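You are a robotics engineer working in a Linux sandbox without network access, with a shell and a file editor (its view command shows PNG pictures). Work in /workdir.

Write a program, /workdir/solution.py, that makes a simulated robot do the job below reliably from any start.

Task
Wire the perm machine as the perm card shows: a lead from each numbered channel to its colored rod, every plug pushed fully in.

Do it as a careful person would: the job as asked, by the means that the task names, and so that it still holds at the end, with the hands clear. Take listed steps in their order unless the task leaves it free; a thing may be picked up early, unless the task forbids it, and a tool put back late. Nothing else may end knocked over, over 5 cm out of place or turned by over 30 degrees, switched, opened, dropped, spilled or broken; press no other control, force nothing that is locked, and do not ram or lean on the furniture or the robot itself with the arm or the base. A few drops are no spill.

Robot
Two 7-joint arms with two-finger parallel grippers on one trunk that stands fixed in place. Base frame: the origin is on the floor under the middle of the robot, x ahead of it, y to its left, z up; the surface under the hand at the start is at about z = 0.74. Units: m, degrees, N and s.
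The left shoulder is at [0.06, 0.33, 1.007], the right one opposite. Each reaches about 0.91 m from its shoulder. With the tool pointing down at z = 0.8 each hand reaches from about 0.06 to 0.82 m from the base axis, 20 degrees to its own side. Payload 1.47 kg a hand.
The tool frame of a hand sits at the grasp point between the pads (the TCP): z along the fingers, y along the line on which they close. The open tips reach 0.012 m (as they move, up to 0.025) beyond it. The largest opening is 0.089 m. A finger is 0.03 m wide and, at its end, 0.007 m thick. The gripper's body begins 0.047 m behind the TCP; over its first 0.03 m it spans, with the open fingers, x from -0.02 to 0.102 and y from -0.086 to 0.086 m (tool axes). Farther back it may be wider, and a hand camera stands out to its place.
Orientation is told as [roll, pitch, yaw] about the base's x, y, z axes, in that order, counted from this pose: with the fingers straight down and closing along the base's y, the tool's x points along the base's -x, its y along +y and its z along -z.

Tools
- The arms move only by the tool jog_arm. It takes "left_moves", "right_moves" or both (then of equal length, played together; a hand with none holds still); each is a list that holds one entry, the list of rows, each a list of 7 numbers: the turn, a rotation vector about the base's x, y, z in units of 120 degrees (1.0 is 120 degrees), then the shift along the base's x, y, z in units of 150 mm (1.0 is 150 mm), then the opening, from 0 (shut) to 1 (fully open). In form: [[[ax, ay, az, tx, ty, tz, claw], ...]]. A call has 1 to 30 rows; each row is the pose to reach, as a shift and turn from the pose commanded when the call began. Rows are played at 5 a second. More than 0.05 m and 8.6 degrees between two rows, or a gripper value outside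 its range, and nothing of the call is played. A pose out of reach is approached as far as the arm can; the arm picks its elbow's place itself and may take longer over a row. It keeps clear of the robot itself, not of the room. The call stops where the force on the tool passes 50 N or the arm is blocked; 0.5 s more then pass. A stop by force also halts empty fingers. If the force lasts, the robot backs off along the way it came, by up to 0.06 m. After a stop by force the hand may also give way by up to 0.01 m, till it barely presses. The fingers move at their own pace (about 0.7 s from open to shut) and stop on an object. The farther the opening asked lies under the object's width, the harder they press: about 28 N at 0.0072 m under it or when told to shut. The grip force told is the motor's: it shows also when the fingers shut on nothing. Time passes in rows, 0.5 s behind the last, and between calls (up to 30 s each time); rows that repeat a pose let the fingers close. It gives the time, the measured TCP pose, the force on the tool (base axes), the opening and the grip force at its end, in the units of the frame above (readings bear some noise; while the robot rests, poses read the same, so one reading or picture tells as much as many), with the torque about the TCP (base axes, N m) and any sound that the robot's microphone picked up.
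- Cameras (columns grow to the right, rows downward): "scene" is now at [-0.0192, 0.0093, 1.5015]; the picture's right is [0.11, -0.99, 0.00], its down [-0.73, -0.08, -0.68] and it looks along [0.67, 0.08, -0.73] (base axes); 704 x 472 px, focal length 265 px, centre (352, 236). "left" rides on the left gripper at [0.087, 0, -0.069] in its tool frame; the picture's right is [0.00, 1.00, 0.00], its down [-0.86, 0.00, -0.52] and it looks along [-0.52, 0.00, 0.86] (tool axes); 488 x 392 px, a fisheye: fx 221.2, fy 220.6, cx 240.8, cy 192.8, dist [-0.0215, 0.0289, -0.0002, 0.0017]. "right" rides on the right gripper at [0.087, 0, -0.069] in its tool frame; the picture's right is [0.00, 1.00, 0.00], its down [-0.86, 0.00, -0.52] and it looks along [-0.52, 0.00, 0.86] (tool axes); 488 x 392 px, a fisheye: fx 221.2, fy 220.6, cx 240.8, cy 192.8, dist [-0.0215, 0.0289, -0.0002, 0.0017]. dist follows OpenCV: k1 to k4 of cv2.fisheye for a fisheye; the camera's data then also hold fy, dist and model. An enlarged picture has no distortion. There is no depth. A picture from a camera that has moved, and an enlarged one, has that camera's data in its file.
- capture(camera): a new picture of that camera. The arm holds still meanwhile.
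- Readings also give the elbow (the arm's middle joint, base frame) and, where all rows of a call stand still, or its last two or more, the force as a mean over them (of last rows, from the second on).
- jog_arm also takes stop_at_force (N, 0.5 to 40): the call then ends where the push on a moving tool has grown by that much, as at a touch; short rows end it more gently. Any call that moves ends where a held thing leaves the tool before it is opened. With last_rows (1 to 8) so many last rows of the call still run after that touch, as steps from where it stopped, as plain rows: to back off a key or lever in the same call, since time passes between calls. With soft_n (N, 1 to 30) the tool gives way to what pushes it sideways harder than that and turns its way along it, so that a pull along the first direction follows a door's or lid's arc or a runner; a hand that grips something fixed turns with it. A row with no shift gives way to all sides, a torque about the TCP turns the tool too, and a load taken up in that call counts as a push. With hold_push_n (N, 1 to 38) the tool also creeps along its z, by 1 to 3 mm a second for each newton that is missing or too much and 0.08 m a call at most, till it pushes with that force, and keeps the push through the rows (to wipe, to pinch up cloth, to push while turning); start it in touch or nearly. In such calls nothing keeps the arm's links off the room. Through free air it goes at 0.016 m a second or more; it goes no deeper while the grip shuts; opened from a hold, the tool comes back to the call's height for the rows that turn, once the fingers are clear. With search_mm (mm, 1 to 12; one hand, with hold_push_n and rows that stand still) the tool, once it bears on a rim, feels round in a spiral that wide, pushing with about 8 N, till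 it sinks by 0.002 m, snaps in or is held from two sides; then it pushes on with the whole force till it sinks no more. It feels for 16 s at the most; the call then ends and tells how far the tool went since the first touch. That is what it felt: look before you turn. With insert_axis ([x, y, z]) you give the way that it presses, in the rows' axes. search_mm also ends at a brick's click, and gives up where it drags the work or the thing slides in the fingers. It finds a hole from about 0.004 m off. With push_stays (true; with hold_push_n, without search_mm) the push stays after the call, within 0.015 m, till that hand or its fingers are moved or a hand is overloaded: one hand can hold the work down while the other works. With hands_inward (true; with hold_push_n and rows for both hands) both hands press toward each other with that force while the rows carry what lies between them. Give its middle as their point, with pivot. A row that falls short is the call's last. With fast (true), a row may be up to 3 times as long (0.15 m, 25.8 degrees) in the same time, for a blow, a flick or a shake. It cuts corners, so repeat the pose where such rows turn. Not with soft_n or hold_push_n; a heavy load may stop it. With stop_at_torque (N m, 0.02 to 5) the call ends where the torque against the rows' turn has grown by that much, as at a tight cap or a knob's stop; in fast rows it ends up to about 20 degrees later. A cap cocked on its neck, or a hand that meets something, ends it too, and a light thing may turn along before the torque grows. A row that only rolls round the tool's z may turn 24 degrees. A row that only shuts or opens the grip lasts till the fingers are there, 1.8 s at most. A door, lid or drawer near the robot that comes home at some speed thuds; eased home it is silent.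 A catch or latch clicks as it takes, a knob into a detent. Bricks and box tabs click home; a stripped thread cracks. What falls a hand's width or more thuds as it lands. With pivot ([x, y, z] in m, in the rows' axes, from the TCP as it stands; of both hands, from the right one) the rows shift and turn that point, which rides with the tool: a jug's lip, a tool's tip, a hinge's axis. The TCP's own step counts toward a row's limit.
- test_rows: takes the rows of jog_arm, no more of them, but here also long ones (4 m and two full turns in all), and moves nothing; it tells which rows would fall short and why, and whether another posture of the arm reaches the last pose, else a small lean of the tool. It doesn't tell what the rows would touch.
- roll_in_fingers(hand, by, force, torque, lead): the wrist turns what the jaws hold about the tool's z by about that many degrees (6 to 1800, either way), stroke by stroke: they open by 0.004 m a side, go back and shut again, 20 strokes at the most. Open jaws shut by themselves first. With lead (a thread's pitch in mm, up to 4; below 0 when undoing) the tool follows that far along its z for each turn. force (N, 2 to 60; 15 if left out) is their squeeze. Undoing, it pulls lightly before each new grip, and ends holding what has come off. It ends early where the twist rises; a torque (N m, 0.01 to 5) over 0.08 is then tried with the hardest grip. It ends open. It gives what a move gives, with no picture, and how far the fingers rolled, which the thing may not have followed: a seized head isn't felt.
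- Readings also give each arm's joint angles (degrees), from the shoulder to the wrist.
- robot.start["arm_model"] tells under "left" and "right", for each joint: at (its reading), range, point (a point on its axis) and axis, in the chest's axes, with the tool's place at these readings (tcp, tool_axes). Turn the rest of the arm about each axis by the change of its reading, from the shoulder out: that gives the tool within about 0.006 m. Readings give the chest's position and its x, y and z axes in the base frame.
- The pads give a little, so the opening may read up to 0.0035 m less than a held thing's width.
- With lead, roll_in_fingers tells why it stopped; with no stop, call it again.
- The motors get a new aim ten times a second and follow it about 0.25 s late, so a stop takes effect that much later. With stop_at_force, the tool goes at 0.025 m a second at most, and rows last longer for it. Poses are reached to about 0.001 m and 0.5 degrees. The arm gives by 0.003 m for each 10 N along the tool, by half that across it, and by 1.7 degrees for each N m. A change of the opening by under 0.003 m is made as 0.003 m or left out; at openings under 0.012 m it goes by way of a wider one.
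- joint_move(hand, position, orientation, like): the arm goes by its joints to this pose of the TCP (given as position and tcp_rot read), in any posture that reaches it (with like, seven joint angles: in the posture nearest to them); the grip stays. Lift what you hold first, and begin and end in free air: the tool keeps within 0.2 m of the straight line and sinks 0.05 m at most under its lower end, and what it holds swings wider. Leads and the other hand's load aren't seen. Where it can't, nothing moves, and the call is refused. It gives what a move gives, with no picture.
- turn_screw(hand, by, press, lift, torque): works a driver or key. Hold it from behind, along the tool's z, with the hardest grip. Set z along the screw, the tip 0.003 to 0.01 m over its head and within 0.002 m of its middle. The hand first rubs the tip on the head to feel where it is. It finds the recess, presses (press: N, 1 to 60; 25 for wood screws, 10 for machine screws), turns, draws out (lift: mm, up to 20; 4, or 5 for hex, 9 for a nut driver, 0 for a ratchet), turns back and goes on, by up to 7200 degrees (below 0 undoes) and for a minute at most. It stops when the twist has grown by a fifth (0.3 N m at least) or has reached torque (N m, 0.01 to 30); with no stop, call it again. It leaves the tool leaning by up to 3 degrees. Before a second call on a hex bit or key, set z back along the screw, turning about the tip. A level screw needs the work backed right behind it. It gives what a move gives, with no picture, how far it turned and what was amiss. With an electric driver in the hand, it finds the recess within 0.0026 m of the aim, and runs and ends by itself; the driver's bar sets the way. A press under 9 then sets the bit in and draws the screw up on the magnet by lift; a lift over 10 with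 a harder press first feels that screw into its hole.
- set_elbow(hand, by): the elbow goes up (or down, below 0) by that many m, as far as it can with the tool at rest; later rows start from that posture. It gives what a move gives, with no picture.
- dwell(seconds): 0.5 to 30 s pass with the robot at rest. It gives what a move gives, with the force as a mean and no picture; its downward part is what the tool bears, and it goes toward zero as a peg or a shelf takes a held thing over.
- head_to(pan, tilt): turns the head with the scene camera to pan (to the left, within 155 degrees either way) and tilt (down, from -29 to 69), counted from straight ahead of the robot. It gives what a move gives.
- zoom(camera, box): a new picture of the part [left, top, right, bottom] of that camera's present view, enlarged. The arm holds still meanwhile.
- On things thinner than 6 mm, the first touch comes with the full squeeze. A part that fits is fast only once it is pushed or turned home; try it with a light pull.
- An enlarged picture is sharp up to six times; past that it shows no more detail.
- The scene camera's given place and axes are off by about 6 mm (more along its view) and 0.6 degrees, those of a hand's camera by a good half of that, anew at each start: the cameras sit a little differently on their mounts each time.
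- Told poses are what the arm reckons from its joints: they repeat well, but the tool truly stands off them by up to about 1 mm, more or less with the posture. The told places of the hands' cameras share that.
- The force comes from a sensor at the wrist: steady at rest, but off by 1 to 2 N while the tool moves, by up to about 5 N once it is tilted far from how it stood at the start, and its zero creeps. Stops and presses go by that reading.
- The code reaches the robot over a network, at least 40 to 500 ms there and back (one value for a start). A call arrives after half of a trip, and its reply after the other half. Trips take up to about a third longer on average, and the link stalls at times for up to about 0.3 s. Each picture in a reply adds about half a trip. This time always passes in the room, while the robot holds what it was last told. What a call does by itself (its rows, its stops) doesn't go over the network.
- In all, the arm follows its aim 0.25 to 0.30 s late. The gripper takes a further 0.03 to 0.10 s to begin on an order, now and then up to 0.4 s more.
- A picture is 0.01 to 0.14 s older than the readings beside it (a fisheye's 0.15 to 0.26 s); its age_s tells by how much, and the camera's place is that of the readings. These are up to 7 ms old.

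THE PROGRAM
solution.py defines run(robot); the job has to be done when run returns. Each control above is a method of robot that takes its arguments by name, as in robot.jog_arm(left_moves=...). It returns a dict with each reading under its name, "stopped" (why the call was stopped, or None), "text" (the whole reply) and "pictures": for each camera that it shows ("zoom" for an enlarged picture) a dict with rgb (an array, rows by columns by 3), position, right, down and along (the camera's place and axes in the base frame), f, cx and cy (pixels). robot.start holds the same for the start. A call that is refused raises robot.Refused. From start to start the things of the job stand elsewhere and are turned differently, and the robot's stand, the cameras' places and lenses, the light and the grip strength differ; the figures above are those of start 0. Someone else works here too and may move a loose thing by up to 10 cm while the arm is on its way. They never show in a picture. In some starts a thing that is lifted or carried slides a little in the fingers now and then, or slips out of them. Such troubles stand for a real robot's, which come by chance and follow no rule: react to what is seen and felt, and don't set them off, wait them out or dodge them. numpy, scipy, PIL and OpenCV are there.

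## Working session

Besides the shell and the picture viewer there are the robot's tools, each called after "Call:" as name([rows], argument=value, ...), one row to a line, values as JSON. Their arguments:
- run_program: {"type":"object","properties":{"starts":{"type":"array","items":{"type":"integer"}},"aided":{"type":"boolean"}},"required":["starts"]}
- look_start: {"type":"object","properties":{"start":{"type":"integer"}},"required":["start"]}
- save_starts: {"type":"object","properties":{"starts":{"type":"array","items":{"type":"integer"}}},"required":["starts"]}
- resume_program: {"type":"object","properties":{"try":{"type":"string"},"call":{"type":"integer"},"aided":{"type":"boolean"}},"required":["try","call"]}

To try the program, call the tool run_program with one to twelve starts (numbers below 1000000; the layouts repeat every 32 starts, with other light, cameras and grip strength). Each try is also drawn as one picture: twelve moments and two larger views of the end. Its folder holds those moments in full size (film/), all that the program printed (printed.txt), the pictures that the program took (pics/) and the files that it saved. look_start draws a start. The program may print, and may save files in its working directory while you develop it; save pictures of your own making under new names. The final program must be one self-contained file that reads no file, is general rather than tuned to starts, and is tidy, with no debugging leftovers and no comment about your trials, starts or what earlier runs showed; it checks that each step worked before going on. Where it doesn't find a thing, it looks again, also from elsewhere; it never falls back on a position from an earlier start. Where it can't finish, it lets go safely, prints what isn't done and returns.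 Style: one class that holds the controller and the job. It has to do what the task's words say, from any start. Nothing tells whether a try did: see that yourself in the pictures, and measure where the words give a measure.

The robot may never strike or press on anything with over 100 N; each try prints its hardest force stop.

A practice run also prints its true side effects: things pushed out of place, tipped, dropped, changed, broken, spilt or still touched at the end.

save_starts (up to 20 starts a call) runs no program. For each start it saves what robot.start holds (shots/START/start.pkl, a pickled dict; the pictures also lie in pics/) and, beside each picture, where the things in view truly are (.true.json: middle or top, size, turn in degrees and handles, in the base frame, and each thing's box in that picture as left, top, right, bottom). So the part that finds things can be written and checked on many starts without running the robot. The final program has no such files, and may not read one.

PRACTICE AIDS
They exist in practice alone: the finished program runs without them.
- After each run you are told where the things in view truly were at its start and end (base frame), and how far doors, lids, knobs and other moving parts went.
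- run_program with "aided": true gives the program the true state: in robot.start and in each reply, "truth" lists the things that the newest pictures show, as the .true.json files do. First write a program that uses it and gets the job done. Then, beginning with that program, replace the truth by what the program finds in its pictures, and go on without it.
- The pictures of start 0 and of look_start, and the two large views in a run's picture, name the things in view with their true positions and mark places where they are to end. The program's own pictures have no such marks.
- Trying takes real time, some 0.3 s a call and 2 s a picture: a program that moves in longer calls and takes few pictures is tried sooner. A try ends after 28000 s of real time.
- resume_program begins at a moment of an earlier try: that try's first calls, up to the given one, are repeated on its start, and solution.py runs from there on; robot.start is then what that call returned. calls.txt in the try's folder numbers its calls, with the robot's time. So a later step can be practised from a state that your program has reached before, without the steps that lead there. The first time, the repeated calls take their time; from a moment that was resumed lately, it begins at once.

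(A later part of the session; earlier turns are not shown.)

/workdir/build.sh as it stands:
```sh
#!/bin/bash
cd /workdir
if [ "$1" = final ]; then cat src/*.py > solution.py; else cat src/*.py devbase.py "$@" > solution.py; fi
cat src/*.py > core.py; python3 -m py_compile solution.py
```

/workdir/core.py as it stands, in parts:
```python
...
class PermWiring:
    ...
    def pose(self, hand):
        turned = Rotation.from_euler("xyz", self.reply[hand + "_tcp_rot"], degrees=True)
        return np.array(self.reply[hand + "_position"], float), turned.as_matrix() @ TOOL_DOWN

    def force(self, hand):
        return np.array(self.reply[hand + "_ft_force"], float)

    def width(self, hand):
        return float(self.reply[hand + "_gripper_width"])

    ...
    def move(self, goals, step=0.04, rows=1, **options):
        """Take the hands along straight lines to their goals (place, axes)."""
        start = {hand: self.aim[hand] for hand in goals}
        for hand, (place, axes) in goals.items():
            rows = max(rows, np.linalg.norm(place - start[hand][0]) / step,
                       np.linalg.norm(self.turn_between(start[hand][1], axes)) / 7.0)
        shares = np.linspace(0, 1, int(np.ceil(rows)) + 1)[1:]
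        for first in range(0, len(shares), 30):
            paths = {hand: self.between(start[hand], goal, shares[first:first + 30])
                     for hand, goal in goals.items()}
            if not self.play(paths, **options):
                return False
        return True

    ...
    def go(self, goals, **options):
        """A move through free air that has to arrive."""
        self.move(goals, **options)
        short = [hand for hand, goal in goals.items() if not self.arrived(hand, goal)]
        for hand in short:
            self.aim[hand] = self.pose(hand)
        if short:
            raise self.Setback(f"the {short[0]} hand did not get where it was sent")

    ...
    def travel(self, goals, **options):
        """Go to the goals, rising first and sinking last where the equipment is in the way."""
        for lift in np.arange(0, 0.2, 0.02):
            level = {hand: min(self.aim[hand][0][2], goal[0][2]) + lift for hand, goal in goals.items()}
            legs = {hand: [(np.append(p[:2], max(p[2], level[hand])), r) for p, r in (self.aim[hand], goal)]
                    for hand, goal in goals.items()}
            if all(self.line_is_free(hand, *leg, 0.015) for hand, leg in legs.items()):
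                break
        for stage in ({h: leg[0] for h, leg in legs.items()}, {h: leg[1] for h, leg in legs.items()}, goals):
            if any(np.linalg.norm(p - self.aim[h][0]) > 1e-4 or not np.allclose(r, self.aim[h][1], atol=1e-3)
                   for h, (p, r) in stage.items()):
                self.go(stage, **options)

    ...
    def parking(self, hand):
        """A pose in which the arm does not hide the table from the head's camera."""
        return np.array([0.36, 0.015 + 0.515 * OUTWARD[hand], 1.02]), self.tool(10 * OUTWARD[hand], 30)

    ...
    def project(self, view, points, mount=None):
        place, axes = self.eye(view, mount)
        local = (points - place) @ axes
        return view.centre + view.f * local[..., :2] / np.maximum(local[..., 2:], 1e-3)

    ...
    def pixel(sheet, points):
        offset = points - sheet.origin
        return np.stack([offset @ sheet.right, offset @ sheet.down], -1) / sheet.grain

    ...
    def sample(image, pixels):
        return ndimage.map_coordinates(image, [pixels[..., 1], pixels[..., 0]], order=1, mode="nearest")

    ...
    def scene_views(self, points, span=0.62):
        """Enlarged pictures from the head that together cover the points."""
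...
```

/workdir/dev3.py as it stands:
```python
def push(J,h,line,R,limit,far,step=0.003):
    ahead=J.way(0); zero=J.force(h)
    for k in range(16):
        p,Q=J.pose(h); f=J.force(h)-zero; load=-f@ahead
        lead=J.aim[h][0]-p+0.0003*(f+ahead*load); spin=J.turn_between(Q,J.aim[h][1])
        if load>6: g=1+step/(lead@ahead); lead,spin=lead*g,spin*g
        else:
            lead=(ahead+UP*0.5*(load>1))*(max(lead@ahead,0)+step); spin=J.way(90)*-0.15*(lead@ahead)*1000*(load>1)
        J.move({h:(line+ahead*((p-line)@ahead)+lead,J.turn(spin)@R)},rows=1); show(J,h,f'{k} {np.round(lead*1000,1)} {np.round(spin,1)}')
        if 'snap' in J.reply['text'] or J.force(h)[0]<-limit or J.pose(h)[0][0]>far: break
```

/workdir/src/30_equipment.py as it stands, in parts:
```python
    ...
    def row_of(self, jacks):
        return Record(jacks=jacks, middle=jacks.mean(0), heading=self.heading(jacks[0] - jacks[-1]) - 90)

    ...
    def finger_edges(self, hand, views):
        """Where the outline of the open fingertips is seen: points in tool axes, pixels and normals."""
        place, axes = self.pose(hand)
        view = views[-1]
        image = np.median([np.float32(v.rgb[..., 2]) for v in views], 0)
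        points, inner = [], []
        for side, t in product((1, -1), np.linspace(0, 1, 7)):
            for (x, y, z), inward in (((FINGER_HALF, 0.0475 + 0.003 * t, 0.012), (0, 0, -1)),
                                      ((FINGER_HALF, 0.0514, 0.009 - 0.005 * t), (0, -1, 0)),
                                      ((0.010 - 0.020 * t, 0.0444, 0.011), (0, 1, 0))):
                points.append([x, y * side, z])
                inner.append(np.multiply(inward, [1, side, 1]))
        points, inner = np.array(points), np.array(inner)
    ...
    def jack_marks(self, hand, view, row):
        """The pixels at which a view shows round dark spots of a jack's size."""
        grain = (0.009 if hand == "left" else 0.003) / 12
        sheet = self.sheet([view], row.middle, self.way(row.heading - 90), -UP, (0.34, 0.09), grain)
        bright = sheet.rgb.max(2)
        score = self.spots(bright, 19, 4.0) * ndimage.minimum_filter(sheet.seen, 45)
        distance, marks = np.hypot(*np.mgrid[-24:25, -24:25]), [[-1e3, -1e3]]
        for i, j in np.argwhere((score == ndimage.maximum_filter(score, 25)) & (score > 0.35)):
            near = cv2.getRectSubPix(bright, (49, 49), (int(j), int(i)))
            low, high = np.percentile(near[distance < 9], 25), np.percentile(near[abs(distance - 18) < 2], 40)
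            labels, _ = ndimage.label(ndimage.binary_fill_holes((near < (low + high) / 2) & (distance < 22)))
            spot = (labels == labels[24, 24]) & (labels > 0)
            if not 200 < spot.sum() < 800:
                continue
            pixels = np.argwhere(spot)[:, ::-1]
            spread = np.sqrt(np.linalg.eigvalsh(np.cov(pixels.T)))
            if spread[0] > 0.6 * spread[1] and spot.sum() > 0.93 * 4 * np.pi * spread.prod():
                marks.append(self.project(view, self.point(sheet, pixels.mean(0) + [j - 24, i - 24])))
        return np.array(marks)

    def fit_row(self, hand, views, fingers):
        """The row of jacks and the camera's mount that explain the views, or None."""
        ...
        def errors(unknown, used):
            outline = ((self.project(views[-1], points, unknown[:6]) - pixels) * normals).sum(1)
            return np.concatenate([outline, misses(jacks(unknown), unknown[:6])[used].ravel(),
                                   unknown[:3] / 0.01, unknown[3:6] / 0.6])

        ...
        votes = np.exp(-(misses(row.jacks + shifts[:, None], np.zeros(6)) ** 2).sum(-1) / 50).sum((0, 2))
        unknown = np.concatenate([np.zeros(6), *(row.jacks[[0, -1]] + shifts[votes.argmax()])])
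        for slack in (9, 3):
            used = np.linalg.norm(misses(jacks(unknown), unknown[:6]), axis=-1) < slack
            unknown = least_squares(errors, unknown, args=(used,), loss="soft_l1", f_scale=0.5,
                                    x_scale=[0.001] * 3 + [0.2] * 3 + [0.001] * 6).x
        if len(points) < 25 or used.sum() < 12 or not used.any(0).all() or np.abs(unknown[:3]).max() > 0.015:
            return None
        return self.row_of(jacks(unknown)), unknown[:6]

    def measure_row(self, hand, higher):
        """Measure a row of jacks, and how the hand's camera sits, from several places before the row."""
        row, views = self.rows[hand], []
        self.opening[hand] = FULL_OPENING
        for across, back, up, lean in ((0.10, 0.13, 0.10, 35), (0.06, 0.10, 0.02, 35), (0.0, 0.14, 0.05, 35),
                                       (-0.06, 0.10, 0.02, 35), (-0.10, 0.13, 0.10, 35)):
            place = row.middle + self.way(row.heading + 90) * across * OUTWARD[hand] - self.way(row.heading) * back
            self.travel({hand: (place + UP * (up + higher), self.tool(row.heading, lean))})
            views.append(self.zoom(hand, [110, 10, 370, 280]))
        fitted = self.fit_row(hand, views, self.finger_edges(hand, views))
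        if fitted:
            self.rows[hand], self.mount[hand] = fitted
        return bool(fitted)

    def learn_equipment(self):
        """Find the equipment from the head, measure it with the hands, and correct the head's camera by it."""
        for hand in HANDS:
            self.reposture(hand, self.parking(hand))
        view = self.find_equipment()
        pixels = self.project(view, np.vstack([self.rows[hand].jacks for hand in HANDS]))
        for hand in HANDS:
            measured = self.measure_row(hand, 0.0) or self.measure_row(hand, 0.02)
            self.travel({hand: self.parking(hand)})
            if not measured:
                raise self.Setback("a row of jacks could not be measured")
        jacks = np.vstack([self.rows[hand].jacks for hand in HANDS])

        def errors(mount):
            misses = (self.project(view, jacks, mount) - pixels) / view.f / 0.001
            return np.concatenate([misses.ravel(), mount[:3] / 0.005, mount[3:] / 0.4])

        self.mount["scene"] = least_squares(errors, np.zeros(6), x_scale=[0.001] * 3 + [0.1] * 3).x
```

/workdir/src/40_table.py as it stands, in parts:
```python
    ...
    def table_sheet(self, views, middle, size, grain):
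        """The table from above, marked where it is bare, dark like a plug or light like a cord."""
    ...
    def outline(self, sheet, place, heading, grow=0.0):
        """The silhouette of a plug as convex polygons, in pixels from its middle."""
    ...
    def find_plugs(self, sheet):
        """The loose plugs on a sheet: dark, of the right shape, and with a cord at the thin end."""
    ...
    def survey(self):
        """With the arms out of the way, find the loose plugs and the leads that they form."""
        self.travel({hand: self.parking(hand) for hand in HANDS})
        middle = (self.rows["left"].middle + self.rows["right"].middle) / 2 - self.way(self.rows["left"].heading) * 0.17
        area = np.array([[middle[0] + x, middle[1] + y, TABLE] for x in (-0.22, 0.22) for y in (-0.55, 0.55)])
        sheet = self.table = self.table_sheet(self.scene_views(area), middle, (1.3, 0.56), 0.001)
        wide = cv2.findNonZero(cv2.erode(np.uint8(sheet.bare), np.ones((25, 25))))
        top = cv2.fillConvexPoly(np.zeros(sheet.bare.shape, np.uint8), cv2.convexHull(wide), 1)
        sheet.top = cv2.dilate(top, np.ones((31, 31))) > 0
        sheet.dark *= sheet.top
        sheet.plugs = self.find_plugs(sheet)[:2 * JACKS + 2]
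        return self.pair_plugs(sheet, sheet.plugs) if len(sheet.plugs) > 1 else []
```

```bash
cd /workdir
cat > src/00_head.py <<'E'
"""Wire the perm machine: one lead from each channel to the rod that the perm card names.

The left hand serves the channels and the right hand the rods. For each lead both hands
take a plug, prove with a light tug that the two belong together, and push them home.
"""
from functools import cache
from itertools import product
from types import SimpleNamespace as Record

import cv2
import numpy as np
from scipy import ndimage
from scipy.optimize import least_squares, linear_sum_assignment
from scipy.spatial.transform import Rotation

HANDS = ("left", "right")
OUTWARD = {"left": 1.0, "right": -1.0}
UP = np.array([0.0, 0.0, 1.0])
TOOL_DOWN = np.diag([-1.0, 1.0, -1.0])

# Sizes of the equipment and the hands, in m.
TABLE = 0.74
JACKS = 7
JACK_HEIGHT = 0.04
MACHINE_HEIGHT = 0.12
PLUG_RADIUS = 0.007
SHOULDER = 0.014        # from the middle of a plug's body to either end of the body
TAIL = 0.024            # from the middle of a plug's body to where the cord begins
PIN = 0.010
CORD = 0.004
FULL_OPENING = 0.0888
LOOSE_OPENING = 0.021   # clears a plug, but not much more
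FINGER_HALF = 0.015
FINGER_END = 0.007
FINGER_TIP = 0.0255     # beyond the TCP, near the opening that holds a plug


class PermWiring:
    """The controller and the job."""

    class Setback(Exception):
        """A step did not work; the job goes on from a fresh look at the table."""

    def __init__(self, robot):
        self.robot = robot
        self.reply = robot.start
        self.aim = {hand: self.pose(hand) for hand in HANDS}
        self.opening = {hand: self.width(hand) for hand in HANDS}
        self.held = dict.fromkeys(HANDS)
        self.last_held = dict.fromkeys(HANDS)
        self.mount = {camera: np.zeros(6) for camera in HANDS + ("scene",)}
        self.rows = {}
        self.rod_of = []
        self.seated = {hand: set() for hand in HANDS}
        self.jack_error = {hand: np.zeros(3) for hand in HANDS}
        self.table = None
        self.cord_length = None
        self.strangers = []
        self.troubles = []

    # ------------------------------------------------------------------ geometry

    @staticmethod
    def way(heading):
        """The level unit vector of a heading in degrees."""
        return np.array([np.cos(np.radians(heading)), np.sin(np.radians(heading)), 0.0])

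    @staticmethod
    def heading(vector):
        return float(np.degrees(np.arctan2(vector[1], vector[0])))

    @staticmethod
    def wrap(angle):
        return (angle + 180.0) % 360.0 - 180.0

    @staticmethod
    def turn(vector):
        """The matrix of a rotation vector in degrees."""
        return Rotation.from_rotvec(vector, degrees=True).as_matrix()

    @staticmethod
    def turn_between(start, end):
        return Rotation.from_matrix(end @ start.T).as_rotvec(degrees=True)

    def tool(self, heading, roll=0.0):
        """Tool axes for a plug that points along a heading: fingers down, camera over the cord."""
        return self.turn(self.way(heading) * roll) @ self.turn(UP * heading) @ TOOL_DOWN

    @staticmethod
    @cache
    def hand_points(opening):
        """Points on the hull of the hand, in tool axes."""
        pad, knuckle = opening / 2, 0.053 + 0.42 * opening
        # Each part runs from one cross-section (x from, x to, y from, y to, z) to another.
        parts = [((-FINGER_HALF, FINGER_HALF, pad, pad + FINGER_END, FINGER_TIP),
                  (-FINGER_HALF, FINGER_HALF, pad, pad + FINGER_END, -0.015)),
                 ((-0.012, 0.012, pad, pad + 0.013, 0.010), (-0.015, 0.015, pad, pad + 0.018, -0.021)),
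                 ((-0.009, 0.009, pad, pad + 0.018, -0.018), (-0.009, 0.009, 0.03, knuckle, -0.042)),
                 ((-0.009, 0.009, 0.03, knuckle, -0.042), (-0.009, 0.009, 0.03, 0.052, -0.075)),
                 ((-0.022, 0.022, 0.0, 0.051, -0.047), (-0.030, 0.030, 0.0, 0.051, -0.10)),
                 ((-0.030, 0.030, 0.0, 0.051, -0.10), (-0.038, 0.038, 0.0, 0.046, -0.15)),
                 ((0.070, 0.102, 0.0, 0.014, -0.055), (0.070, 0.102, 0.0, 0.014, -0.095))]
        grid = np.array(list(product(np.linspace(0, 1, 5), repeat=3)))
        u, v, t = grid[(np.abs(grid - 0.5) == 0.5).sum(1) >= 2].T
        points = []
        for near, far in parts:
            x0, x1, y0, y1, z = np.outer(near, 1 - t) + np.outer(far, t)
            points.append(np.column_stack([x0 + (x1 - x0) * u, y0 + (y1 - y0) * v, z]))
        points = np.vstack(points)
        return np.vstack([points, points * [1, -1, 1]])

    def blocks(self):
        """The machine, the rack and the seated plugs as boxes: origin, axes, low corner, high corner."""
        for hand, row in self.rows.items():
            axes = self.turn(UP * row.heading)
            half = np.linalg.norm(row.jacks[0] - row.jacks[-1]) / 2
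            if hand == "left":
                parts = [(0.0, 0.2, half + 0.036, MACHINE_HEIGHT - JACK_HEIGHT)]
            else:
                parts = [(0.0, 0.15, half + 0.015, 0.015), (-0.004, 0.15, half + 0.024, 0.012 - JACK_HEIGHT)]
            for front, back, side, top in parts:
                yield row.middle, axes, (front, -side, -JACK_HEIGHT), (back, side, top)
            for k in self.seated[hand]:
                yield row.jacks[k], axes, (-SHOULDER - TAIL, -PLUG_RADIUS, -PLUG_RADIUS), (0, PLUG_RADIUS, PLUG_RADIUS)

    def room(self, place, axes, opening):
        """How far a hand in this pose keeps from the blocks."""
        points, least = place + self.hand_points(round(opening, 3)) @ axes.T, np.inf
        for origin, frame, low, high in self.blocks():
            local = (points - origin) @ frame
            gaps = np.maximum(low - local, local - high)
            least = min(least, (np.linalg.norm(np.maximum(gaps, 0), axis=1) + np.minimum(gaps.max(1), 0)).min())
        return least

    def bench(self, back=0.0, left=0.0):
        """A point on the table, measured from midway between the two rows of jacks."""
        middle, heading = (self.rows["left"].middle + self.rows["right"].middle) / 2, self.rows["left"].heading
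        return np.append(middle[:2], TABLE) - self.way(heading) * back + self.way(heading + 90) * left
E
cat > src/10_motion.py <<'E'

    # ------------------------------------------------------------------ motion

    def pose(self, hand):
        turned = Rotation.from_euler("xyz", self.reply[hand + "_tcp_rot"], degrees=True)
        return np.array(self.reply[hand + "_position"], float), turned.as_matrix() @ TOOL_DOWN

    def force(self, hand):
        return np.array(self.reply[hand + "_ft_force"], float)

    def width(self, hand):
        return float(self.reply[hand + "_gripper_width"])

    def moves(self, paths):
        """The rows that take each hand through a list of poses."""
        moves = {}
        for hand, path in paths.items():
            place, axes = self.aim[hand]
            claw = float(np.clip(self.opening[hand] / FULL_OPENING, 0, 1))
            moves[hand + "_moves"] = [[[*map(float, self.turn_between(axes, r) / 120),
                                        *map(float, (p - place) / 0.15), claw] for p, r in path]]
        return moves

    def play(self, paths, **options):
        """One call of jog_arm; tells whether it ran to its end."""
        self.reply = self.robot.jog_arm(**self.moves(paths), **options)
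        for hand, path in paths.items():
            if self.reply["stopped"]:
                line = [pose for leg in zip([self.aim[hand], *path], path)
                        for pose in self.between(*leg, np.linspace(0, 1, 9))]
                self.aim[hand] = min(line, key=lambda pose: sum(self.deviation(hand, pose) / [0.001, 0.5]))
                if not self.arrived(hand, self.aim[hand]):
                    self.aim[hand] = self.pose(hand)
            else:
                self.aim[hand] = path[-1]
        for hand in HANDS:
            if self.held[hand]:
                self.last_held[hand] = self.pose(hand)[0]
                if self.width(hand) < 0.009:
                    self.held[hand] = None
        return not self.reply["stopped"]

    def between(self, start, end, shares):
        spin = self.turn_between(start[1], end[1])
        return [(start[0] + (end[0] - start[0]) * s, self.turn(spin * s) @ start[1]) for s in shares]

    def move(self, goals, step=0.04, rows=1, **options):
        """Take the hands along straight lines to their goals (place, axes)."""
        start = {hand: self.aim[hand] for hand in goals}
        for hand, (place, axes) in goals.items():
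            rows = max(rows, np.linalg.norm(place - start[hand][0]) / step,
                       np.linalg.norm(self.turn_between(start[hand][1], axes)) / 7.0)
        shares = np.linspace(0, 1, int(np.ceil(rows)) + 1)[1:]
        return all(self.play({hand: self.between(start[hand], goal, shares[first:first + 30])
                              for hand, goal in goals.items()}, **options) for first in range(0, len(shares), 30))

    def deviation(self, hand, goal):
        place, axes = self.pose(hand)
        return np.array([np.linalg.norm(place - goal[0]), np.linalg.norm(self.turn_between(axes, goal[1]))])

    def arrived(self, hand, goal):
        return all(self.deviation(hand, goal) < [0.002, 1.2])

    def go(self, goals, **options):
        """A move through free air that has to arrive."""
        for _ in range(2):
            finished = self.move(goals, **options)
            goals = {hand: goal for hand, goal in goals.items() if not self.arrived(hand, goal)}
            self.aim.update({hand: self.pose(hand) for hand in goals})
            if not goals:
                return
            if not finished:
                break
        raise self.Setback(f"the {' and '.join(goals)} hand did not get where it was sent")

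    def shifted(self, hand, shift):
        return self.aim[hand][0] + shift, self.aim[hand][1]

    def grip(self, hand, opening, shift=0.0):
        self.opening[hand] = opening
        self.play({hand: [self.shifted(hand, shift)] * 2})

    def line_is_free(self, hand, start, end):
        opening = max(self.opening[hand], self.width(hand))
        rooms = [self.room(*pose, opening) for pose in self.between(start, end, np.linspace(0, 1, 16))]
        return min(rooms) >= min(0.015, rooms[0], rooms[-1]) - 0.001

    def wrist(self, hand, axes):
        """A tool's heading, counted outward within the turn that the wrist can make."""
        return (self.heading(-axes[:, 0]) * OUTWARD[hand] + 25) % 360 - 25

    def travel(self, goals, **options):
        """Go to the goals, rising first and sinking last where the equipment is in the way."""
        for hand, (place, axes) in goals.items():
            ends = [self.wrist(hand, r) for r in (self.aim[hand][1], axes)]
            if abs(ends[1] - ends[0]) > 170:
                halfway = np.append(self.aim[hand][0][:2], max(self.aim[hand][0][2], TABLE + 0.15))
                self.travel({hand: (halfway, self.tool(np.mean(ends) * OUTWARD[hand]))}, **options)
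        for lift in np.arange(0, 0.2, 0.02):
            level = {hand: min(self.aim[hand][0][2], goal[0][2]) + lift for hand, goal in goals.items()}
            legs = {hand: [(np.append(p[:2], max(p[2], level[hand])), r) for p, r in (self.aim[hand], goal)]
                    for hand, goal in goals.items()}
            if all(self.line_is_free(hand, *leg) for hand, leg in legs.items()):
                break
        for stage in ({h: leg[0] for h, leg in legs.items()}, {h: leg[1] for h, leg in legs.items()}, goals):
            if any(np.linalg.norm(p - self.aim[h][0]) > 1e-4 or not np.allclose(r, self.aim[h][1], atol=1e-3)
                   for h, (p, r) in stage.items()):
                self.go(stage, **options)

    def parking(self, hand):
        """A pose in which the arm does not hide the table from the head's camera."""
        return np.array([0.34, 0.02 + 0.42 * OUTWARD[hand], 1.1]), self.tool(90 * OUTWARD[hand])

    def reposture(self, hand):
        """Go by the joints to the parking pose, with the elbow up and the wrist far from its stops."""
        goal = self.parking(hand)
        angles = Rotation.from_matrix(goal[1] @ TOOL_DOWN).as_euler("xyz", degrees=True)
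        self.reply = self.robot.joint_move(hand=hand, position=goal[0].tolist(), orientation=angles.tolist(),
                                           like=[-15, -25, 0, 120, 0, 85, -105])
        self.aim[hand] = goal if self.arrived(hand, goal) else self.pose(hand)

    def park(self):
        self.travel({hand: self.parking(hand) for hand in HANDS})
E
python3 - <<'E'
s=open('/workdir/src/30_equipment.py').read()
s=s.replace("image = np.median([np.float32(v.rgb[..., 2]) for v in views], 0)","image = np.mean([np.float32(v.rgb).mean(2) for v in views], 0)")
i=s.index("    def measure_row("); j=s.index("    def learn_equipment(")
s=s[:i]+'''    def measure_row(self, hand, higher):
        """Measure a row of jacks, and how the hand's camera sits, from several places before the row."""
        row, views = self.rows[hand], []
        self.opening[hand] = FULL_OPENING
        for across, back, up in ((0.09, 0.12, 0.07), (0.06, 0.07, 0.06), (0.0, 0.11, 0.10),
                                 (-0.06, 0.07, 0.06), (-0.09, 0.12, 0.07)):
            place = row.middle + self.way(row.heading + 90) * across * OUTWARD[hand] - self.way(row.heading) * back
            self.travel({hand: (place + UP * (up + higher), self.tool(row.heading))})
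            views.append(self.zoom(hand, [120, 120, 360, 360]))
        fitted = self.fit_row(hand, views, self.finger_edges(hand, views))
        if fitted:
            self.rows[hand], self.mount[hand] = fitted
        return bool(fitted)

'''+s[j:]
s=s.replace("self.reposture(hand, self.parking(hand))","self.reposture(hand)")
s=s.replace("(0.34, 0.09), grain)","(0.34, 0.11), grain)")
s=s.replace("unknown[:3] / 0.01, unknown[3:6] / 0.6])","unknown[:3] / 0.01, unknown[3:6] / 0.1, (unknown[8::3] - TABLE - JACK_HEIGHT) / 0.0002])")
s=s.replace("""        return self.row_of(jacks(unknown)), unknown[:6]""","""        return self.row_of(jacks(unknown) * [1, 1, 0] + UP * (TABLE + JACK_HEIGHT)), unknown[:6]""")
open('/workdir/src/30_equipment.py','w').write(s)
s=open('/workdir/src/40_table.py').read()
s=s.replace("""        self.travel({hand: self.parking(hand) for hand in HANDS})
        middle = (self.rows["left"].middle + self.rows["right"].middle) / 2 - self.way(self.rows["left"].heading) * 0.17
        area = np.array([[middle[0] + x, middle[1] + y, TABLE] for x in (-0.22, 0.22) for y in (-0.55, 0.55)])
        sheet = self.table = self.table_sheet(self.scene_views(area), middle, (1.3, 0.56), 0.001)
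""","""        self.park()
        area = np.array([self.bench(back, left) for back in (-0.05, 0.39) for left in (-0.55, 0.55)])
        sheet = self.table = self.table_sheet(self.scene_views(area), self.bench(0.17), (1.3, 0.56), 0.001)
""")
open('/workdir/src/40_table.py','w').write(s)
E
cat > src/50_grasp.py <<'E'

    # ------------------------------------------------------------------ taking and laying down plugs

    def look_at(self, hand, plug):
        """Hover over a plug and measure it with the hand's camera."""
        self.opening[hand] = 0.03
        pose = (plug.place + UP * 0.085, self.tool(plug.heading))
        while self.room(*pose, 0.03) < 0.015:
            pose = (pose[0] + UP * 0.01, pose[1])
        self.travel({hand: pose})
        sheet = self.table_sheet([self.zoom(hand, [170, 115, 310, 255])], plug.place, (0.12, 0.12), 0.0004)
        sheet.plugs = self.find_plugs(sheet)
        alike = [seen for seen in sheet.plugs if np.linalg.norm(seen.place - plug.place) < 0.015
                 and abs(self.wrap(seen.heading - plug.heading)) < 30]
        if not alike:
            raise self.Setback("a plug was not where the head had seen it")
        return sheet, min(alike, key=lambda seen: np.linalg.norm(seen.place - plug.place))

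    def clutter(self, sheet, plug):
        """How high other things lie round a plug, on a grid along it and across it."""
        along, across = np.arange(-0.04, 0.0401, 0.0005), np.arange(-0.025, 0.0251, 0.0005)
        points = plug.place + along[:, None, None] * self.way(plug.heading) + across[:, None] * self.way(plug.heading + 90)
        pixels = self.pixel(sheet, points)
        bodies = np.zeros(sheet.dark.shape, np.float32)
        for other in sheet.plugs:
            if other is not plug:
                for polygon in self.outline(sheet, other.place, other.heading):
                    cv2.fillConvexPoly(bodies, np.int32(polygon + self.pixel(sheet, other.place)), 1.0)
        cords = ndimage.binary_opening(self.sample(sheet.light, pixels) > 0.3, iterations=1)
        heights = np.where(self.sample(bodies, pixels) > 0.5, 2 * PLUG_RADIUS, cords * CORD)
        body = (np.abs(along) < SHOULDER - 0.003)[:, None] & (np.abs(across) < PLUG_RADIUS)
        covered = (cords & body).sum(1) >= 6
        heights[covered] = np.maximum(heights[covered], cords[covered] * 2 * PLUG_RADIUS)
        heights[covered, len(across) // 2 - 17] = heights[covered, len(across) // 2 + 17] = 2 * PLUG_RADIUS
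        return along, across, heights

    def plan_grasp(self, sheet, plug):
        """The best way to take a plug. Only a square grasp from the bare table is good for plugging in.

        Near the machine the hand rolls away from it, and beside a cord the fingers stop on top of that.
        """
        along, across, heights = self.clutter(sheet, plug)
        plans = []
        for behind, opening in product((0.005, 0.009, 0.013, 0.018, 0.0, -0.006, -0.012, -0.018), (LOOSE_OPENING, 0.018)):
            under = heights[np.abs(along + behind) < FINGER_HALF + 0.001]
            floor = under[:, (np.abs(across) > PLUG_RADIUS + 0.0007) & (np.abs(across) < opening / 2 + FINGER_END + 0.001)].max()
            for yaw, roll in product((0, 12, -12), (0, 10, -10, 18, -18, 24, -24, 30, -30, 36, -36)):
                square = not (yaw or roll or floor) and 0.004 < behind < 0.014
                cost = (abs(behind - 0.005) * 200 + (opening < LOOSE_OPENING) + abs(yaw) * 0.6 + abs(roll) * 0.4
                        + floor * 2500 + 10 * (not square))
                plans.append(Record(cost=cost, square=square, behind=behind, floor=floor, roll=roll,
                                    heading=plug.heading + yaw, opening=opening + abs(yaw) * 0.0005))
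        for plan in sorted(plans, key=lambda plan: plan.cost):
            axes, roll = self.tool(plan.heading, plan.roll), np.radians(abs(plan.roll))
            lowest = (plan.opening / 2 + FINGER_END) * np.sin(roll) + min(plan.floor, CORD)
            plan.depth = (PLUG_RADIUS - lowest) / np.cos(roll)
            plan.pose = (plug.place - self.way(plug.heading) * plan.behind - axes[:, 2] * (FINGER_TIP - plan.depth), axes)
            if self.room(*plan.pose, plan.opening) > 0.003:
                return plan
        raise self.Setback("there is no room for the hand at a plug")

    def touch_down(self, hand, pose):
        """Sink along the fingers till they touch, slowly near the pose; tells how far above it that was."""
        down = pose[1][:, 2]
        gaps = [*np.arange((pose[0] - self.aim[hand][0]) @ down - 0.003, 0.005, -0.003), *np.arange(0.005, -0.003, -0.0012)]
        self.play({hand: [(pose[0] - down * gap, pose[1]) for gap in gaps]}, stop_at_force=2.0)
        return (pose[0] - self.pose(hand)[0]) @ down

    def cord_start(self, view, middle, axis):
        """How far behind an expected plug's tail the dark plug ends and the light cord begins, or None."""
        steps = np.arange(-0.012, 0.0121, 0.0002)
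        points = middle + UP * CORD / 2 - (TAIL + steps)[:, None] * axis
        level = np.log(self.sample(np.float32(view.rgb).mean(2), self.project(view, points) - 0.5) + 20)
        rise = ndimage.gaussian_filter1d(level, 2.5, order=1, mode="nearest")
        edge = rise.argmax()
        return steps[edge] if rise[edge] > 0.05 else None

    def gauge(self, hand):
        """How far the held plug seems to sit behind its expected place in the fingers, or None."""
        view, (place, axes) = self.zoom(hand, [195, 165, 285, 255]), self.pose(hand)
        return self.cord_start(view, place + axes @ self.held[hand].middle, -axes[:, 0])

    def take(self, hand, plug):
        """Take a plug from the table and lift it; tells whether it is held fit for plugging in."""
        self.troubles.append(plug.place)
        sheet, plug = self.look_at(hand, plug)
        plan = self.plan_grasp(sheet, plug)
        place, axes = plan.pose
        self.opening[hand] = plan.opening
        self.travel({hand: (place - axes[:, 2] * 0.02, axes)})
        high = self.touch_down(hand, plan.pose)
        if plan.depth - high < min(plan.depth - 0.002, 0.001):
            raise self.Setback("the fingers landed on something")
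        floor = self.pose(hand)[0][2]
        closing = (plan.opening / 2 - PLUG_RADIUS) * np.sin(np.radians(abs(plan.roll)))
        self.grip(hand, 0.0, UP * (0.0004 - closing))
        if not 0.009 < self.width(hand) < 0.024:
            raise self.Setback("the fingers did not close on a plug")
        square = plan.square and abs(high) < 0.002 and abs(self.width(hand) - 2 * PLUG_RADIUS) < 0.0012
        depth = PLUG_RADIUS - (self.pose(hand)[0][2] - floor) if square else plan.depth - high
        held = self.held[hand] = Record(middle=np.array([-plan.behind, 0.0, FINGER_TIP - depth]))
        if square:
            back = self.gauge(hand)
            square = back is not None and abs(back) < 0.004
            held.middle[0] += back if square else 0.0
        if plan.roll:
            self.move({hand: self.shifted(hand, -axes[:, 2] * [1, 1, 0] * 0.04 + UP * 0.001)}, step=0.006)
        self.move({hand: self.shifted(hand, UP * 0.035 + axes[:, 0] * 0.008)}, step=0.012)
        if not self.held[hand]:
            raise self.Setback("a plug slipped out of the fingers")
        self.troubles.pop()
        return square

    def free_spot(self, hand, wish, reach=None):
        """The place nearest to a wish where a plug can lie on bare table, handy for this hand."""
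        sheet, heading = self.table, self.rows[hand].heading + 90 * OUTWARD[hand]
        taken = cv2.blur(np.float32(~sheet.bare), (61, 41))
        spots = np.array([self.bench(back, left * OUTWARD[hand]) for back in np.arange(0.035, 0.34, 0.005)
                          for left in np.arange(0.16, 0.5, 0.01)])
        cost = np.linalg.norm((spots - wish)[:, :2], axis=1) + 2.0 * self.sample(taken, self.pixel(sheet, spots))
        if reach is not None:
            cost += np.linalg.norm(spots - reach, axis=1) > self.cord_length - 0.01
        return next(spot for spot in spots[np.argsort(cost)]
                    if self.room(spot + UP * FINGER_TIP, self.tool(heading), LOOSE_OPENING) > 0.015), heading

    def lay_down(self, hand, wish=None):
        """Put the held plug on a free spot and take the hand away."""
        other = HANDS[hand == "left"]
        reach = self.pose(other)[0] if self.held[other] else None
        if hand == "right" and self.unfinished() is not None:
            reach = self.rows["left"].jacks[self.unfinished()]
        spot, heading = self.free_spot(hand, self.aim[hand][0] if wish is None else wish, reach)
        pose = (spot + UP * (PLUG_RADIUS + max(self.held[hand].middle[2], FINGER_TIP - PLUG_RADIUS)), self.tool(heading))
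        self.travel({hand: (pose[0] + UP * 0.03, pose[1])}, step=0.02)
        self.touch_down(hand, pose)
        self.let_go(hand)
        return spot

    def let_go(self, hand):
        self.held[hand] = None
        self.grip(hand, max(LOOSE_OPENING, self.width(hand) + 0.006))
        self.move({hand: self.shifted(hand, -self.aim[hand][1][:, 2] * 0.05)}, step=0.015)
E
cat > src/60_wire.py <<'E'

    # ------------------------------------------------------------------ plugging in

    def holding(self, hand, middle, heading):
        """The pose that puts the held plug's middle at a place, pointing along a heading."""
        if not self.held[hand]:
            raise self.Setback("a plug slipped out of the fingers")
        axes = self.tool(heading)
        return middle - axes @ self.held[hand].middle, axes

    def tug(self, hands, anchor=None):
        """Pull two held plugs apart, or one away from a seated plug; tells whether a cord joins them."""
        if anchor is None:
            back, left = (self.bench() - np.mean([self.aim[hand][0] for hand in hands], 0)) @ self.turn(
                UP * self.rows["left"].heading)[:, :2] * [1, -1]
            origin = self.bench(max(back, 0.085), np.clip(left, -0.1, 0.1)) + UP * 0.05
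            headings = {hand: self.rows["left"].heading + 90 * OUTWARD[hand] for hand in hands}
        else:
            origin, headings = anchor + UP * 0.015, {"right": self.rows["right"].heading - 112}

        def poses(length):
            return {hand: self.holding(hand, origin + self.way(heading) * (length / len(hands) + TAIL), heading)
                    for hand, heading in headings.items()}

        self.travel(poses(self.cord_length - (0.04 if anchor is None else 0.12)), step=0.02)
        zero = {hand: self.force(hand) for hand in hands}
        for length in np.arange(-0.012 if anchor is None else -0.1, 0.04, 0.005) + self.cord_length:
            self.move(poses(length), step=0.005, rows=2)
            pulls = [(zero[hand] - self.force(hand)) @ self.way(headings[hand]) for hand in hands]
            if max(pulls) > 2.0:
                break
        self.move(poses(length - 0.05), step=0.012)
        return min(pulls) > 1.2

    def push(self, hand, line, limit, end, snapped=False):
        """Push along a jack's axis, step by step, with the tool held on a line.

        The arm gives under the load, also sideways; each step scales up what it gave in the last.
        Yields the depth and the load after each step, and stops at the load limit or the end depth.
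        """
        place, axes = line
        ahead, zero = -axes[:, 0], self.force(hand)
        depth, load, aside = (self.pose(hand)[0] - place) @ ahead, 0.0, np.zeros(3)
        for _ in range(25):
            lead, spin = self.aim[hand][0] - self.pose(hand)[0], self.turn_between(self.pose(hand)[1], self.aim[hand][1])
            step = 0.002 if load < 1.5 else min(0.0035, max(limit + 1 - load, 2) * 0.0005)
            if load > 6 and lead @ ahead > 0.002:
                growth = 1 + step / (lead @ ahead)
                lead, spin = (lead + 0.0003 * aside) * growth, spin * growth
            else:
                reach = max(lead @ ahead, 0) + step
                lead, spin = (ahead + UP * 0.4 * (load > 1.5)) * reach, axes[:, 1] * -150 * reach * (load > 1.5)
            finished = self.move({hand: (place + ahead * depth + lead, self.turn(spin) @ axes)})
            felt = self.force(hand) - zero
            depth, load = (self.pose(hand)[0] - place) @ ahead, -felt @ ahead
            aside = felt + ahead * load
            yield depth, load
            if load > limit or depth > end or not finished:
                return

    def ease(self, hand, axes):
        """Take the load off a hand without moving it."""
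        self.move({hand: (self.pose(hand)[0], axes)}, rows=2)

    def push_in_grip(self, hand, line):
        """Push the held plug from a line that starts with its pin at the jack: 'missed', 'started' or 'home'."""
        touch, last, snapped = None, -np.inf, False
        for depth, load in self.push(hand, line, 32.0, PIN + 0.002):
            snapped |= "snap" in self.reply["text"]
            if touch is None and load > 1.5:
                touch = depth
            if not self.held[hand] or (touch is None and depth > 0.006):
                return "missed"
            if snapped and load > 10 and depth - last < 0.0005:
                return "home"
            if not snapped and load > 11 and depth - touch < 0.0007:
                return "missed"
            last = depth
        return "started"

    def push_from_behind(self, hand, k):
        """Shut the fingers behind the body of a plug that stands in its jack, and push it home."""
        row = self.rows[hand]
        axes, ahead = self.tool(row.heading), self.way(row.heading)
        place = (row.jacks[k] + self.jack_error[hand] + UP * (FINGER_TIP - PLUG_RADIUS + 0.001)
                 - ahead * (2 * SHOULDER + FINGER_HALF))
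        self.go({hand: (place - ahead * 0.009, axes)}, step=0.01)
        self.grip(hand, 0.0)
        if self.width(hand) > 0.0045:
            last, snapped = -np.inf, False
            for depth, load in self.push(hand, (place, axes), 43.0, 0.003):
                snapped |= "snap" in self.reply["text"]
                if load > 12 and depth - last < 0.0005 and (snapped or depth > -0.0015):
                    break
                last = depth
            self.ease(hand, axes)
        self.grip(hand, LOOSE_OPENING)

    def standing_out(self, hand, k):
        """Look at a jack from above: by how much its plug stands out, or None if there is none."""
        row = self.rows[hand]
        ahead, middle = self.way(row.heading), row.jacks[k] - self.way(row.heading) * SHOULDER
        self.opening[hand] = 0.04
        self.go({hand: (middle + UP * 0.075 - ahead * 0.025, self.tool(row.heading))}, step=0.015)
        view = self.zoom(hand, [190, 130, 290, 230])
        return self.cord_start(view, middle, ahead)

    def confirm(self, hand, k):
        """Check that a plug is home, and push it again if it is not."""
        for _ in range(3):
            out = self.standing_out(hand, k)
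            if out is None:
                break
            if out < 0.0025:
                self.seated[hand].add(k)
                return
            self.opening[hand] = LOOSE_OPENING
            self.go({hand: self.shifted(hand, -self.way(self.rows[hand].heading) * 0.015)})
            self.push_from_behind(hand, k)
        raise self.Setback("a plug did not stay in its jack")

    def before(self, hand, k, gap, up=0.0):
        """The pose that holds the plug's pin a gap before a jack."""
        row = self.rows[hand]
        middle = row.jacks[k] + self.jack_error[hand] - self.way(row.heading) * (gap + PIN + SHOULDER) + UP * up
        return self.holding(hand, middle, row.heading)

    def plug_in(self, hand, k):
        """Push the held plug into a jack, feeling round for it if the pin meets the rim."""
        self.go({hand: self.before(hand, k, 0.015)}, step=0.02)
        slid = self.gauge(hand) if self.held[hand] else None
        if slid is None or abs(slid) > 0.0015:
            raise self.Setback("a plug slid in the fingers")
        for left, up in ((0, 0), (0, 1), (0, -1), (1, 0), (-1, 0), (1, 1), (-1, 1), (1, -1), (-1, -1), (0, 2)):
            place, axes = self.before(hand, k, 0.0)
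            ahead, place = -axes[:, 0], place + (axes[:, 1] * left + UP * up) * 0.003
            self.go({hand: (place - ahead * 0.003, axes)}, step=0.006)
            result = self.push_in_grip(hand, (place, axes))
            self.ease(hand, axes)
            if result != "missed":
                break
            self.move({hand: self.shifted(hand, -ahead * 0.006)}, step=0.004)
        else:
            raise self.Setback("a pin did not find its jack")
        self.jack_error[hand] += 0.5 * axes[:, 1] * ((self.pose(hand)[0] - self.before(hand, k, 0.0)[0]) @ axes[:, 1])
        self.held[hand] = None
        self.grip(hand, LOOSE_OPENING)
        if result != "home":
            self.push_from_behind(hand, k)
        self.confirm(hand, k)
E
cat > src/70_job.py <<'E'

    # ------------------------------------------------------------------ the job

    def unfinished(self):
        """The channel whose lead is plugged in there but not yet at its rod, or None."""
        return next((k for k in self.seated["left"] if self.rod_of[k] not in self.seated["right"]), None)

    def failures_at(self, plug):
        return sum(np.linalg.norm((place - plug.place)[:2]) < 0.012 for place in self.troubles)

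    def choose(self, leads):
        """The lead to wire next: a sure one, near the machine, before wired cords hang over it."""
        ahead = self.way(self.rows["left"].heading)
        return min(leads, key=lambda lead: min((self.bench() - plug.place) @ ahead for plug in lead.plugs.values())
                   + 0.002 * max(lead.doubt - 30, 0) + 0.04 * sum(map(self.failures_at, lead.plugs.values())))

    def take_squarely(self, hand, plug):
        """Take a plug; one that lies awkwardly is first moved to a free spot."""
        for _ in range(2):
            if self.take(hand, plug):
                return
            spot = self.lay_down(hand)
            plug = Record(place=spot + UP * PLUG_RADIUS, heading=self.rows[hand].heading + 90 * OUTWARD[hand])
        raise self.Setback("a plug could not be taken squarely")

    def wire_next(self, leads):
        rod = min(set(range(JACKS)) - self.seated["right"])
        jacks = {"left": self.rod_of.index(rod), "right": rod}
        lead = self.choose(leads)
        for hand in HANDS:
            self.take_squarely(hand, lead.plugs[hand])
        if not self.tug(HANDS):
            self.strangers.append([self.lay_down(hand) for hand in HANDS])
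            return
        self.travel({hand: self.before(hand, jacks[hand], 0.06, 0.015) for hand in HANDS}, step=0.025)
        for hand in HANDS:
            self.plug_in(hand, jacks[hand])

    def recover(self):
        """Lay down what the hands hold and free them."""
        for hand in HANDS:
            if self.held[hand]:
                self.lay_down(hand)
            else:
                self.let_go(hand)

    def run(self):
        self.learn_equipment()
        for _ in range(14):
            if len(self.seated["right"]) == JACKS:
                break
            try:
                self.wire_next(self.survey())
            except self.Setback as setback:
                print("setback:", setback)
                self.recover()
        self.park()
E
cat > devbase.py <<'E'

# ---------------- development only
import pickle, time, traceback, functools, inspect
_f=open('log.txt','w')
np.set_printoptions(precision=4,suppress=True,linewidth=220)
def say(*a):
    print_(*a,file=_f); _f.flush()
import builtins
print_=builtins.print
print=lambda *a: say('PRINT',*a)
def extra(r): return [l for l in r['text'].split('\n') if not l.startswith(('left','right','chest','head','clock'))]
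class Spy:
    def __init__(s,robot): s.r=robot; s.start=robot.start; s.Refused=robot.Refused; s.n=0; s.elbow=0; s.last=robot.start
    def __getattr__(s,name):
        def call(**kw):
            r=getattr(s.r,name)(**kw)
            if name!='test_rows':
                s.n+=1; s.last=r if 'clock' in r else s.last
            if 'right_elbow' in r: s.elbow=min(s.elbow,r['right_elbow'][1])
            x=[l for l in extra(r) if not l.startswith(('stops so far','stopped in','picture','zoom','scene'))]
            if r.get('stopped') and 'as much as was asked' not in r['stopped']: say('   !!STOP',s.n,r['stopped'][:150])
            if x and name=='jog_arm': say('   **',s.n,x)
            return r
        return call
def brief(x):
    if isinstance(x,Record): return '{'+' '.join(f'{k}={brief(v)}' for k,v in vars(x).items() if k in('place','heading','score','square','behind','floor','roll','opening','depth','doubt','plugs'))+'}' if not hasattr(x,'rgb') else 'img'
    if isinstance(x,dict): return '{'+' '.join(brief(v) for v in x.values())+'}'
    if isinstance(x,(list,tuple)): return '['+' '.join(map(brief,x))+']'
    if isinstance(x,np.ndarray): return 'R' if x.ndim>1 else '('+','.join(f'{v:.4f}' for v in x)+')'
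    if isinstance(x,(float,np.floating)): return f'{x:.4g}'
    return str(x)
def instrument(J,D):
    R=J.robot
    def wrap(name,args=True):
        f=getattr(J,name)
        def g(*a,**k):
            n=R.n
            try: r=f(*a,**k)
            except J.Setback as e:
                say(f'{n}-{R.n} t{J.reply["clock"]} {name}',brief(a) if args else '','SETBACK',e); raise
            say(f'{n}-{R.n} t{J.reply["clock"]} {name}',brief(a) if args else '','->',brief(r)); return r
        setattr(J,name,g)
    for n in ('look_at','plan_grasp','touch_down','gauge','take','lay_down','tug','push_in_grip','push_from_behind','standing_out','plug_in','measure_row'): wrap(n,n not in('plan_grasp',))
    wrap('choose',False)
    z=J.zoom
    def zoom(c,b):
        v=z(c,b); v.n=R.n; v.caller=inspect.stack()[1].function; v.reply={k:x for k,x in J.reply.items() if k not in('pictures','text','arm_model')}; v.seated={h:set(x) for h,x in J.seated.items()}; v.held=dict(J.held); D['views'].append(v); return v
    J.zoom=zoom
    sv=J.survey
    def survey():
        L=sv(); D['state'][R.n]=pickle.dumps({k:v for k,v in vars(J).items() if not callable(v) and k not in('robot','reply','table')})
        say(f'== {R.n} t{J.reply["clock"]} survey',len(J.table.plugs),brief(J.cord_length),[round(l.doubt) for l in L],J.seated,J.reply['left_joint angles'],J.reply['right_joint angles']); return L
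    J.survey=survey
    ps=J.push
    def push(h,line,*a,**k):
        out=[]
        try:
            for d,l in ps(h,line,*a,**k):
                o=(J.pose(h)[0]-line[0])*1000; out.append(f'{d*1000:.1f}/{l:.0f}'+('S' if 'snap' in J.reply['text'] else '')); yield d,l
        finally: say('   push',h,' '.join(out),'off',np.round(o[1:],1),'w',J.width(h),J.reply[h+'_joint angles'])
    J.push=push
def run(robot):
    R=Spy(robot); J=PermWiring(R); D={'views':[],'state':{}}; instrument(J,D)
    try: (body(J) if 'body' in globals() else J.run())
    except Exception: say(traceback.format_exc())
    say('END',J.seated,'elbow',R.elbow,'rows',[J.rows[h].jacks[[0,-1],:2].ravel() for h in J.rows],J.mount,J.jack_error)
    D['rows']=J.rows; D['mount']=J.mount
    pickle.dump(D,open('log.pkl','wb'))
E
cat > ex.py <<'E'
def body(J):
    J.learn_equipment()
    for _ in range(2): J.wire_next(J.survey())
E
./build.sh ex.py
```

```text
(no output)
```

Call:
run_program(starts=[1,8])

```text
start 1: the program ran to its end; ended at 129 s after 74 calls; force stops 0; side effects: wperm pluga is still touched; wperm plugb is still touched; picture: runs/022_start1/film.png
truly, at the start (base frame, m): perm lead middle [0.333, 0.107, 0.742]; perm lead plug middle [0.354, 0.411, 0.747], turned 149.0 degrees; perm lead plug middle [0.315, -0.199, 0.747], turned 9.0 degrees; perm lead middle [0.355, 0.198, 0.743]; perm lead plug middle [0.393, 0.505, 0.747], turned 155.0 degrees; perm lead plug middle [0.308, -0.107, 0.747], turned 10.0 degrees; perm lead middle [0.415, 0.08, 0.742]; perm lead plug middle [0.426, 0.391, 0.747], turned 160.0 degrees; perm lead plug middle [0.406, -0.23, 0.747], turned 17.0 degrees; perm lead middle [0.559, 0.207, 0.742]; perm lead plug middle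 [0.55, 0.517, 0.747], turned 162.0 degrees; perm lead plug middle [0.582, -0.103, 0.747], turned 168.0 degrees; perm lead middle [0.459, 0.085, 0.743]; perm lead plug middle [0.478, 0.393, 0.747], turned -101.0 degrees; perm lead plug middle [0.46, -0.225, 0.747], turned 160.0 degrees; perm lead middle [0.483, 0.179, 0.743]
truly, at the end (base frame, m): perm lead middle [0.333, 0.107, 0.742]; perm lead plug middle [0.354, 0.411, 0.747], turned 149.0 degrees; perm lead plug middle [0.315, -0.199, 0.747], turned 9.0 degrees; perm lead middle [0.355, 0.198, 0.743]; perm lead plug middle [0.393, 0.505, 0.747], turned 155.0 degrees; perm lead plug middle [0.308, -0.107, 0.747], turned 10.0 degrees; perm lead middle [0.415, 0.08, 0.742]; perm lead plug middle [0.426, 0.391, 0.747], turned 160.0 degrees; perm lead plug middle [0.406, -0.23, 0.747], turned 17.0 degrees; perm lead middle [0.474, 0.242, 0.758]; perm lead plug middle [0.574, 0.384, 0.78], turned 66.0 degrees; perm lead plug middle [0.525, 0.064, 0.796], turned 90.0 degrees; perm lead middle [0.454, 0.085, 0.743]; perm lead plug middle [0.476, 0.391, 0.747], turned -98.0 degrees; perm lead plug middle [0.46, -0.225, 0.747], turned 165.0 degrees; perm lead middle [0.471, 0.178, 0.743]

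start 8: the program ran to its end; ended at 223 s after 184 calls; force stops 0; side effects: none; picture: runs/022_start8/film.png
truly, at the start (base frame, m): perm lead middle [0.392, 0.026, 0.743]; perm lead plug middle [0.366, 0.33, 0.747], turned 163.0 degrees; perm lead plug middle [0.392, -0.274, 0.747], turned 0.0 degrees; perm lead middle [0.415, 0.084, 0.743]; perm lead plug middle [0.384, 0.393, 0.747], turned 23.0 degrees; perm lead plug middle [0.446, -0.224, 0.747], turned 24.0 degrees; perm lead middle [0.401, 0.086, 0.742]; perm lead plug middle [0.419, 0.394, 0.747], turned 161.0 degrees; perm lead plug middle [0.382, -0.222, 0.747], turned 21.0 degrees; perm lead middle [0.488, 0.078, 0.742]; perm lead plug middle [0.487, 0.389, 0.747], turned 161.0 degrees; perm lead plug middle [0.489, -0.233, 0.747], turned 94.0 degrees; perm lead middle [0.525, 0.01, 0.742]; perm lead plug middle [0.527, 0.32, 0.747], turned 44.0 degrees; perm lead plug middle [0.521, -0.301, 0.747], turned 160.0 degrees; perm lead middle [0.584, 0.131, 0.742]
truly, at the end (base frame, m): perm lead middle [0.392, 0.026, 0.743]; perm lead plug middle [0.366, 0.33, 0.747], turned 163.0 degrees; perm lead plug middle [0.392, -0.274, 0.747], turned 0.0 degrees; perm lead middle [0.413, 0.084, 0.743]; perm lead plug middle [0.384, 0.393, 0.747], turned 138.0 degrees; perm lead plug middle [0.446, -0.224, 0.747], turned 19.0 degrees; perm lead middle [0.4, 0.086, 0.742]; perm lead plug middle [0.419, 0.395, 0.747], turned 166.0 degrees; perm lead plug middle [0.382, -0.222, 0.747], turned 16.0 degrees; perm lead middle [0.486, 0.078, 0.742]; perm lead plug middle [0.487, 0.389, 0.747], turned 166.0 degrees; perm lead plug middle [0.489, -0.233, 0.747], turned 18.0 degrees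; perm lead middle [0.507, 0.011, 0.742]; perm lead plug middle [0.527, 0.32, 0.747], turned 25.0 degrees; perm lead plug middle [0.521, -0.298, 0.747], turned 167.0 degrees; perm lead middle [0.584, 0.083, 0.752]
```

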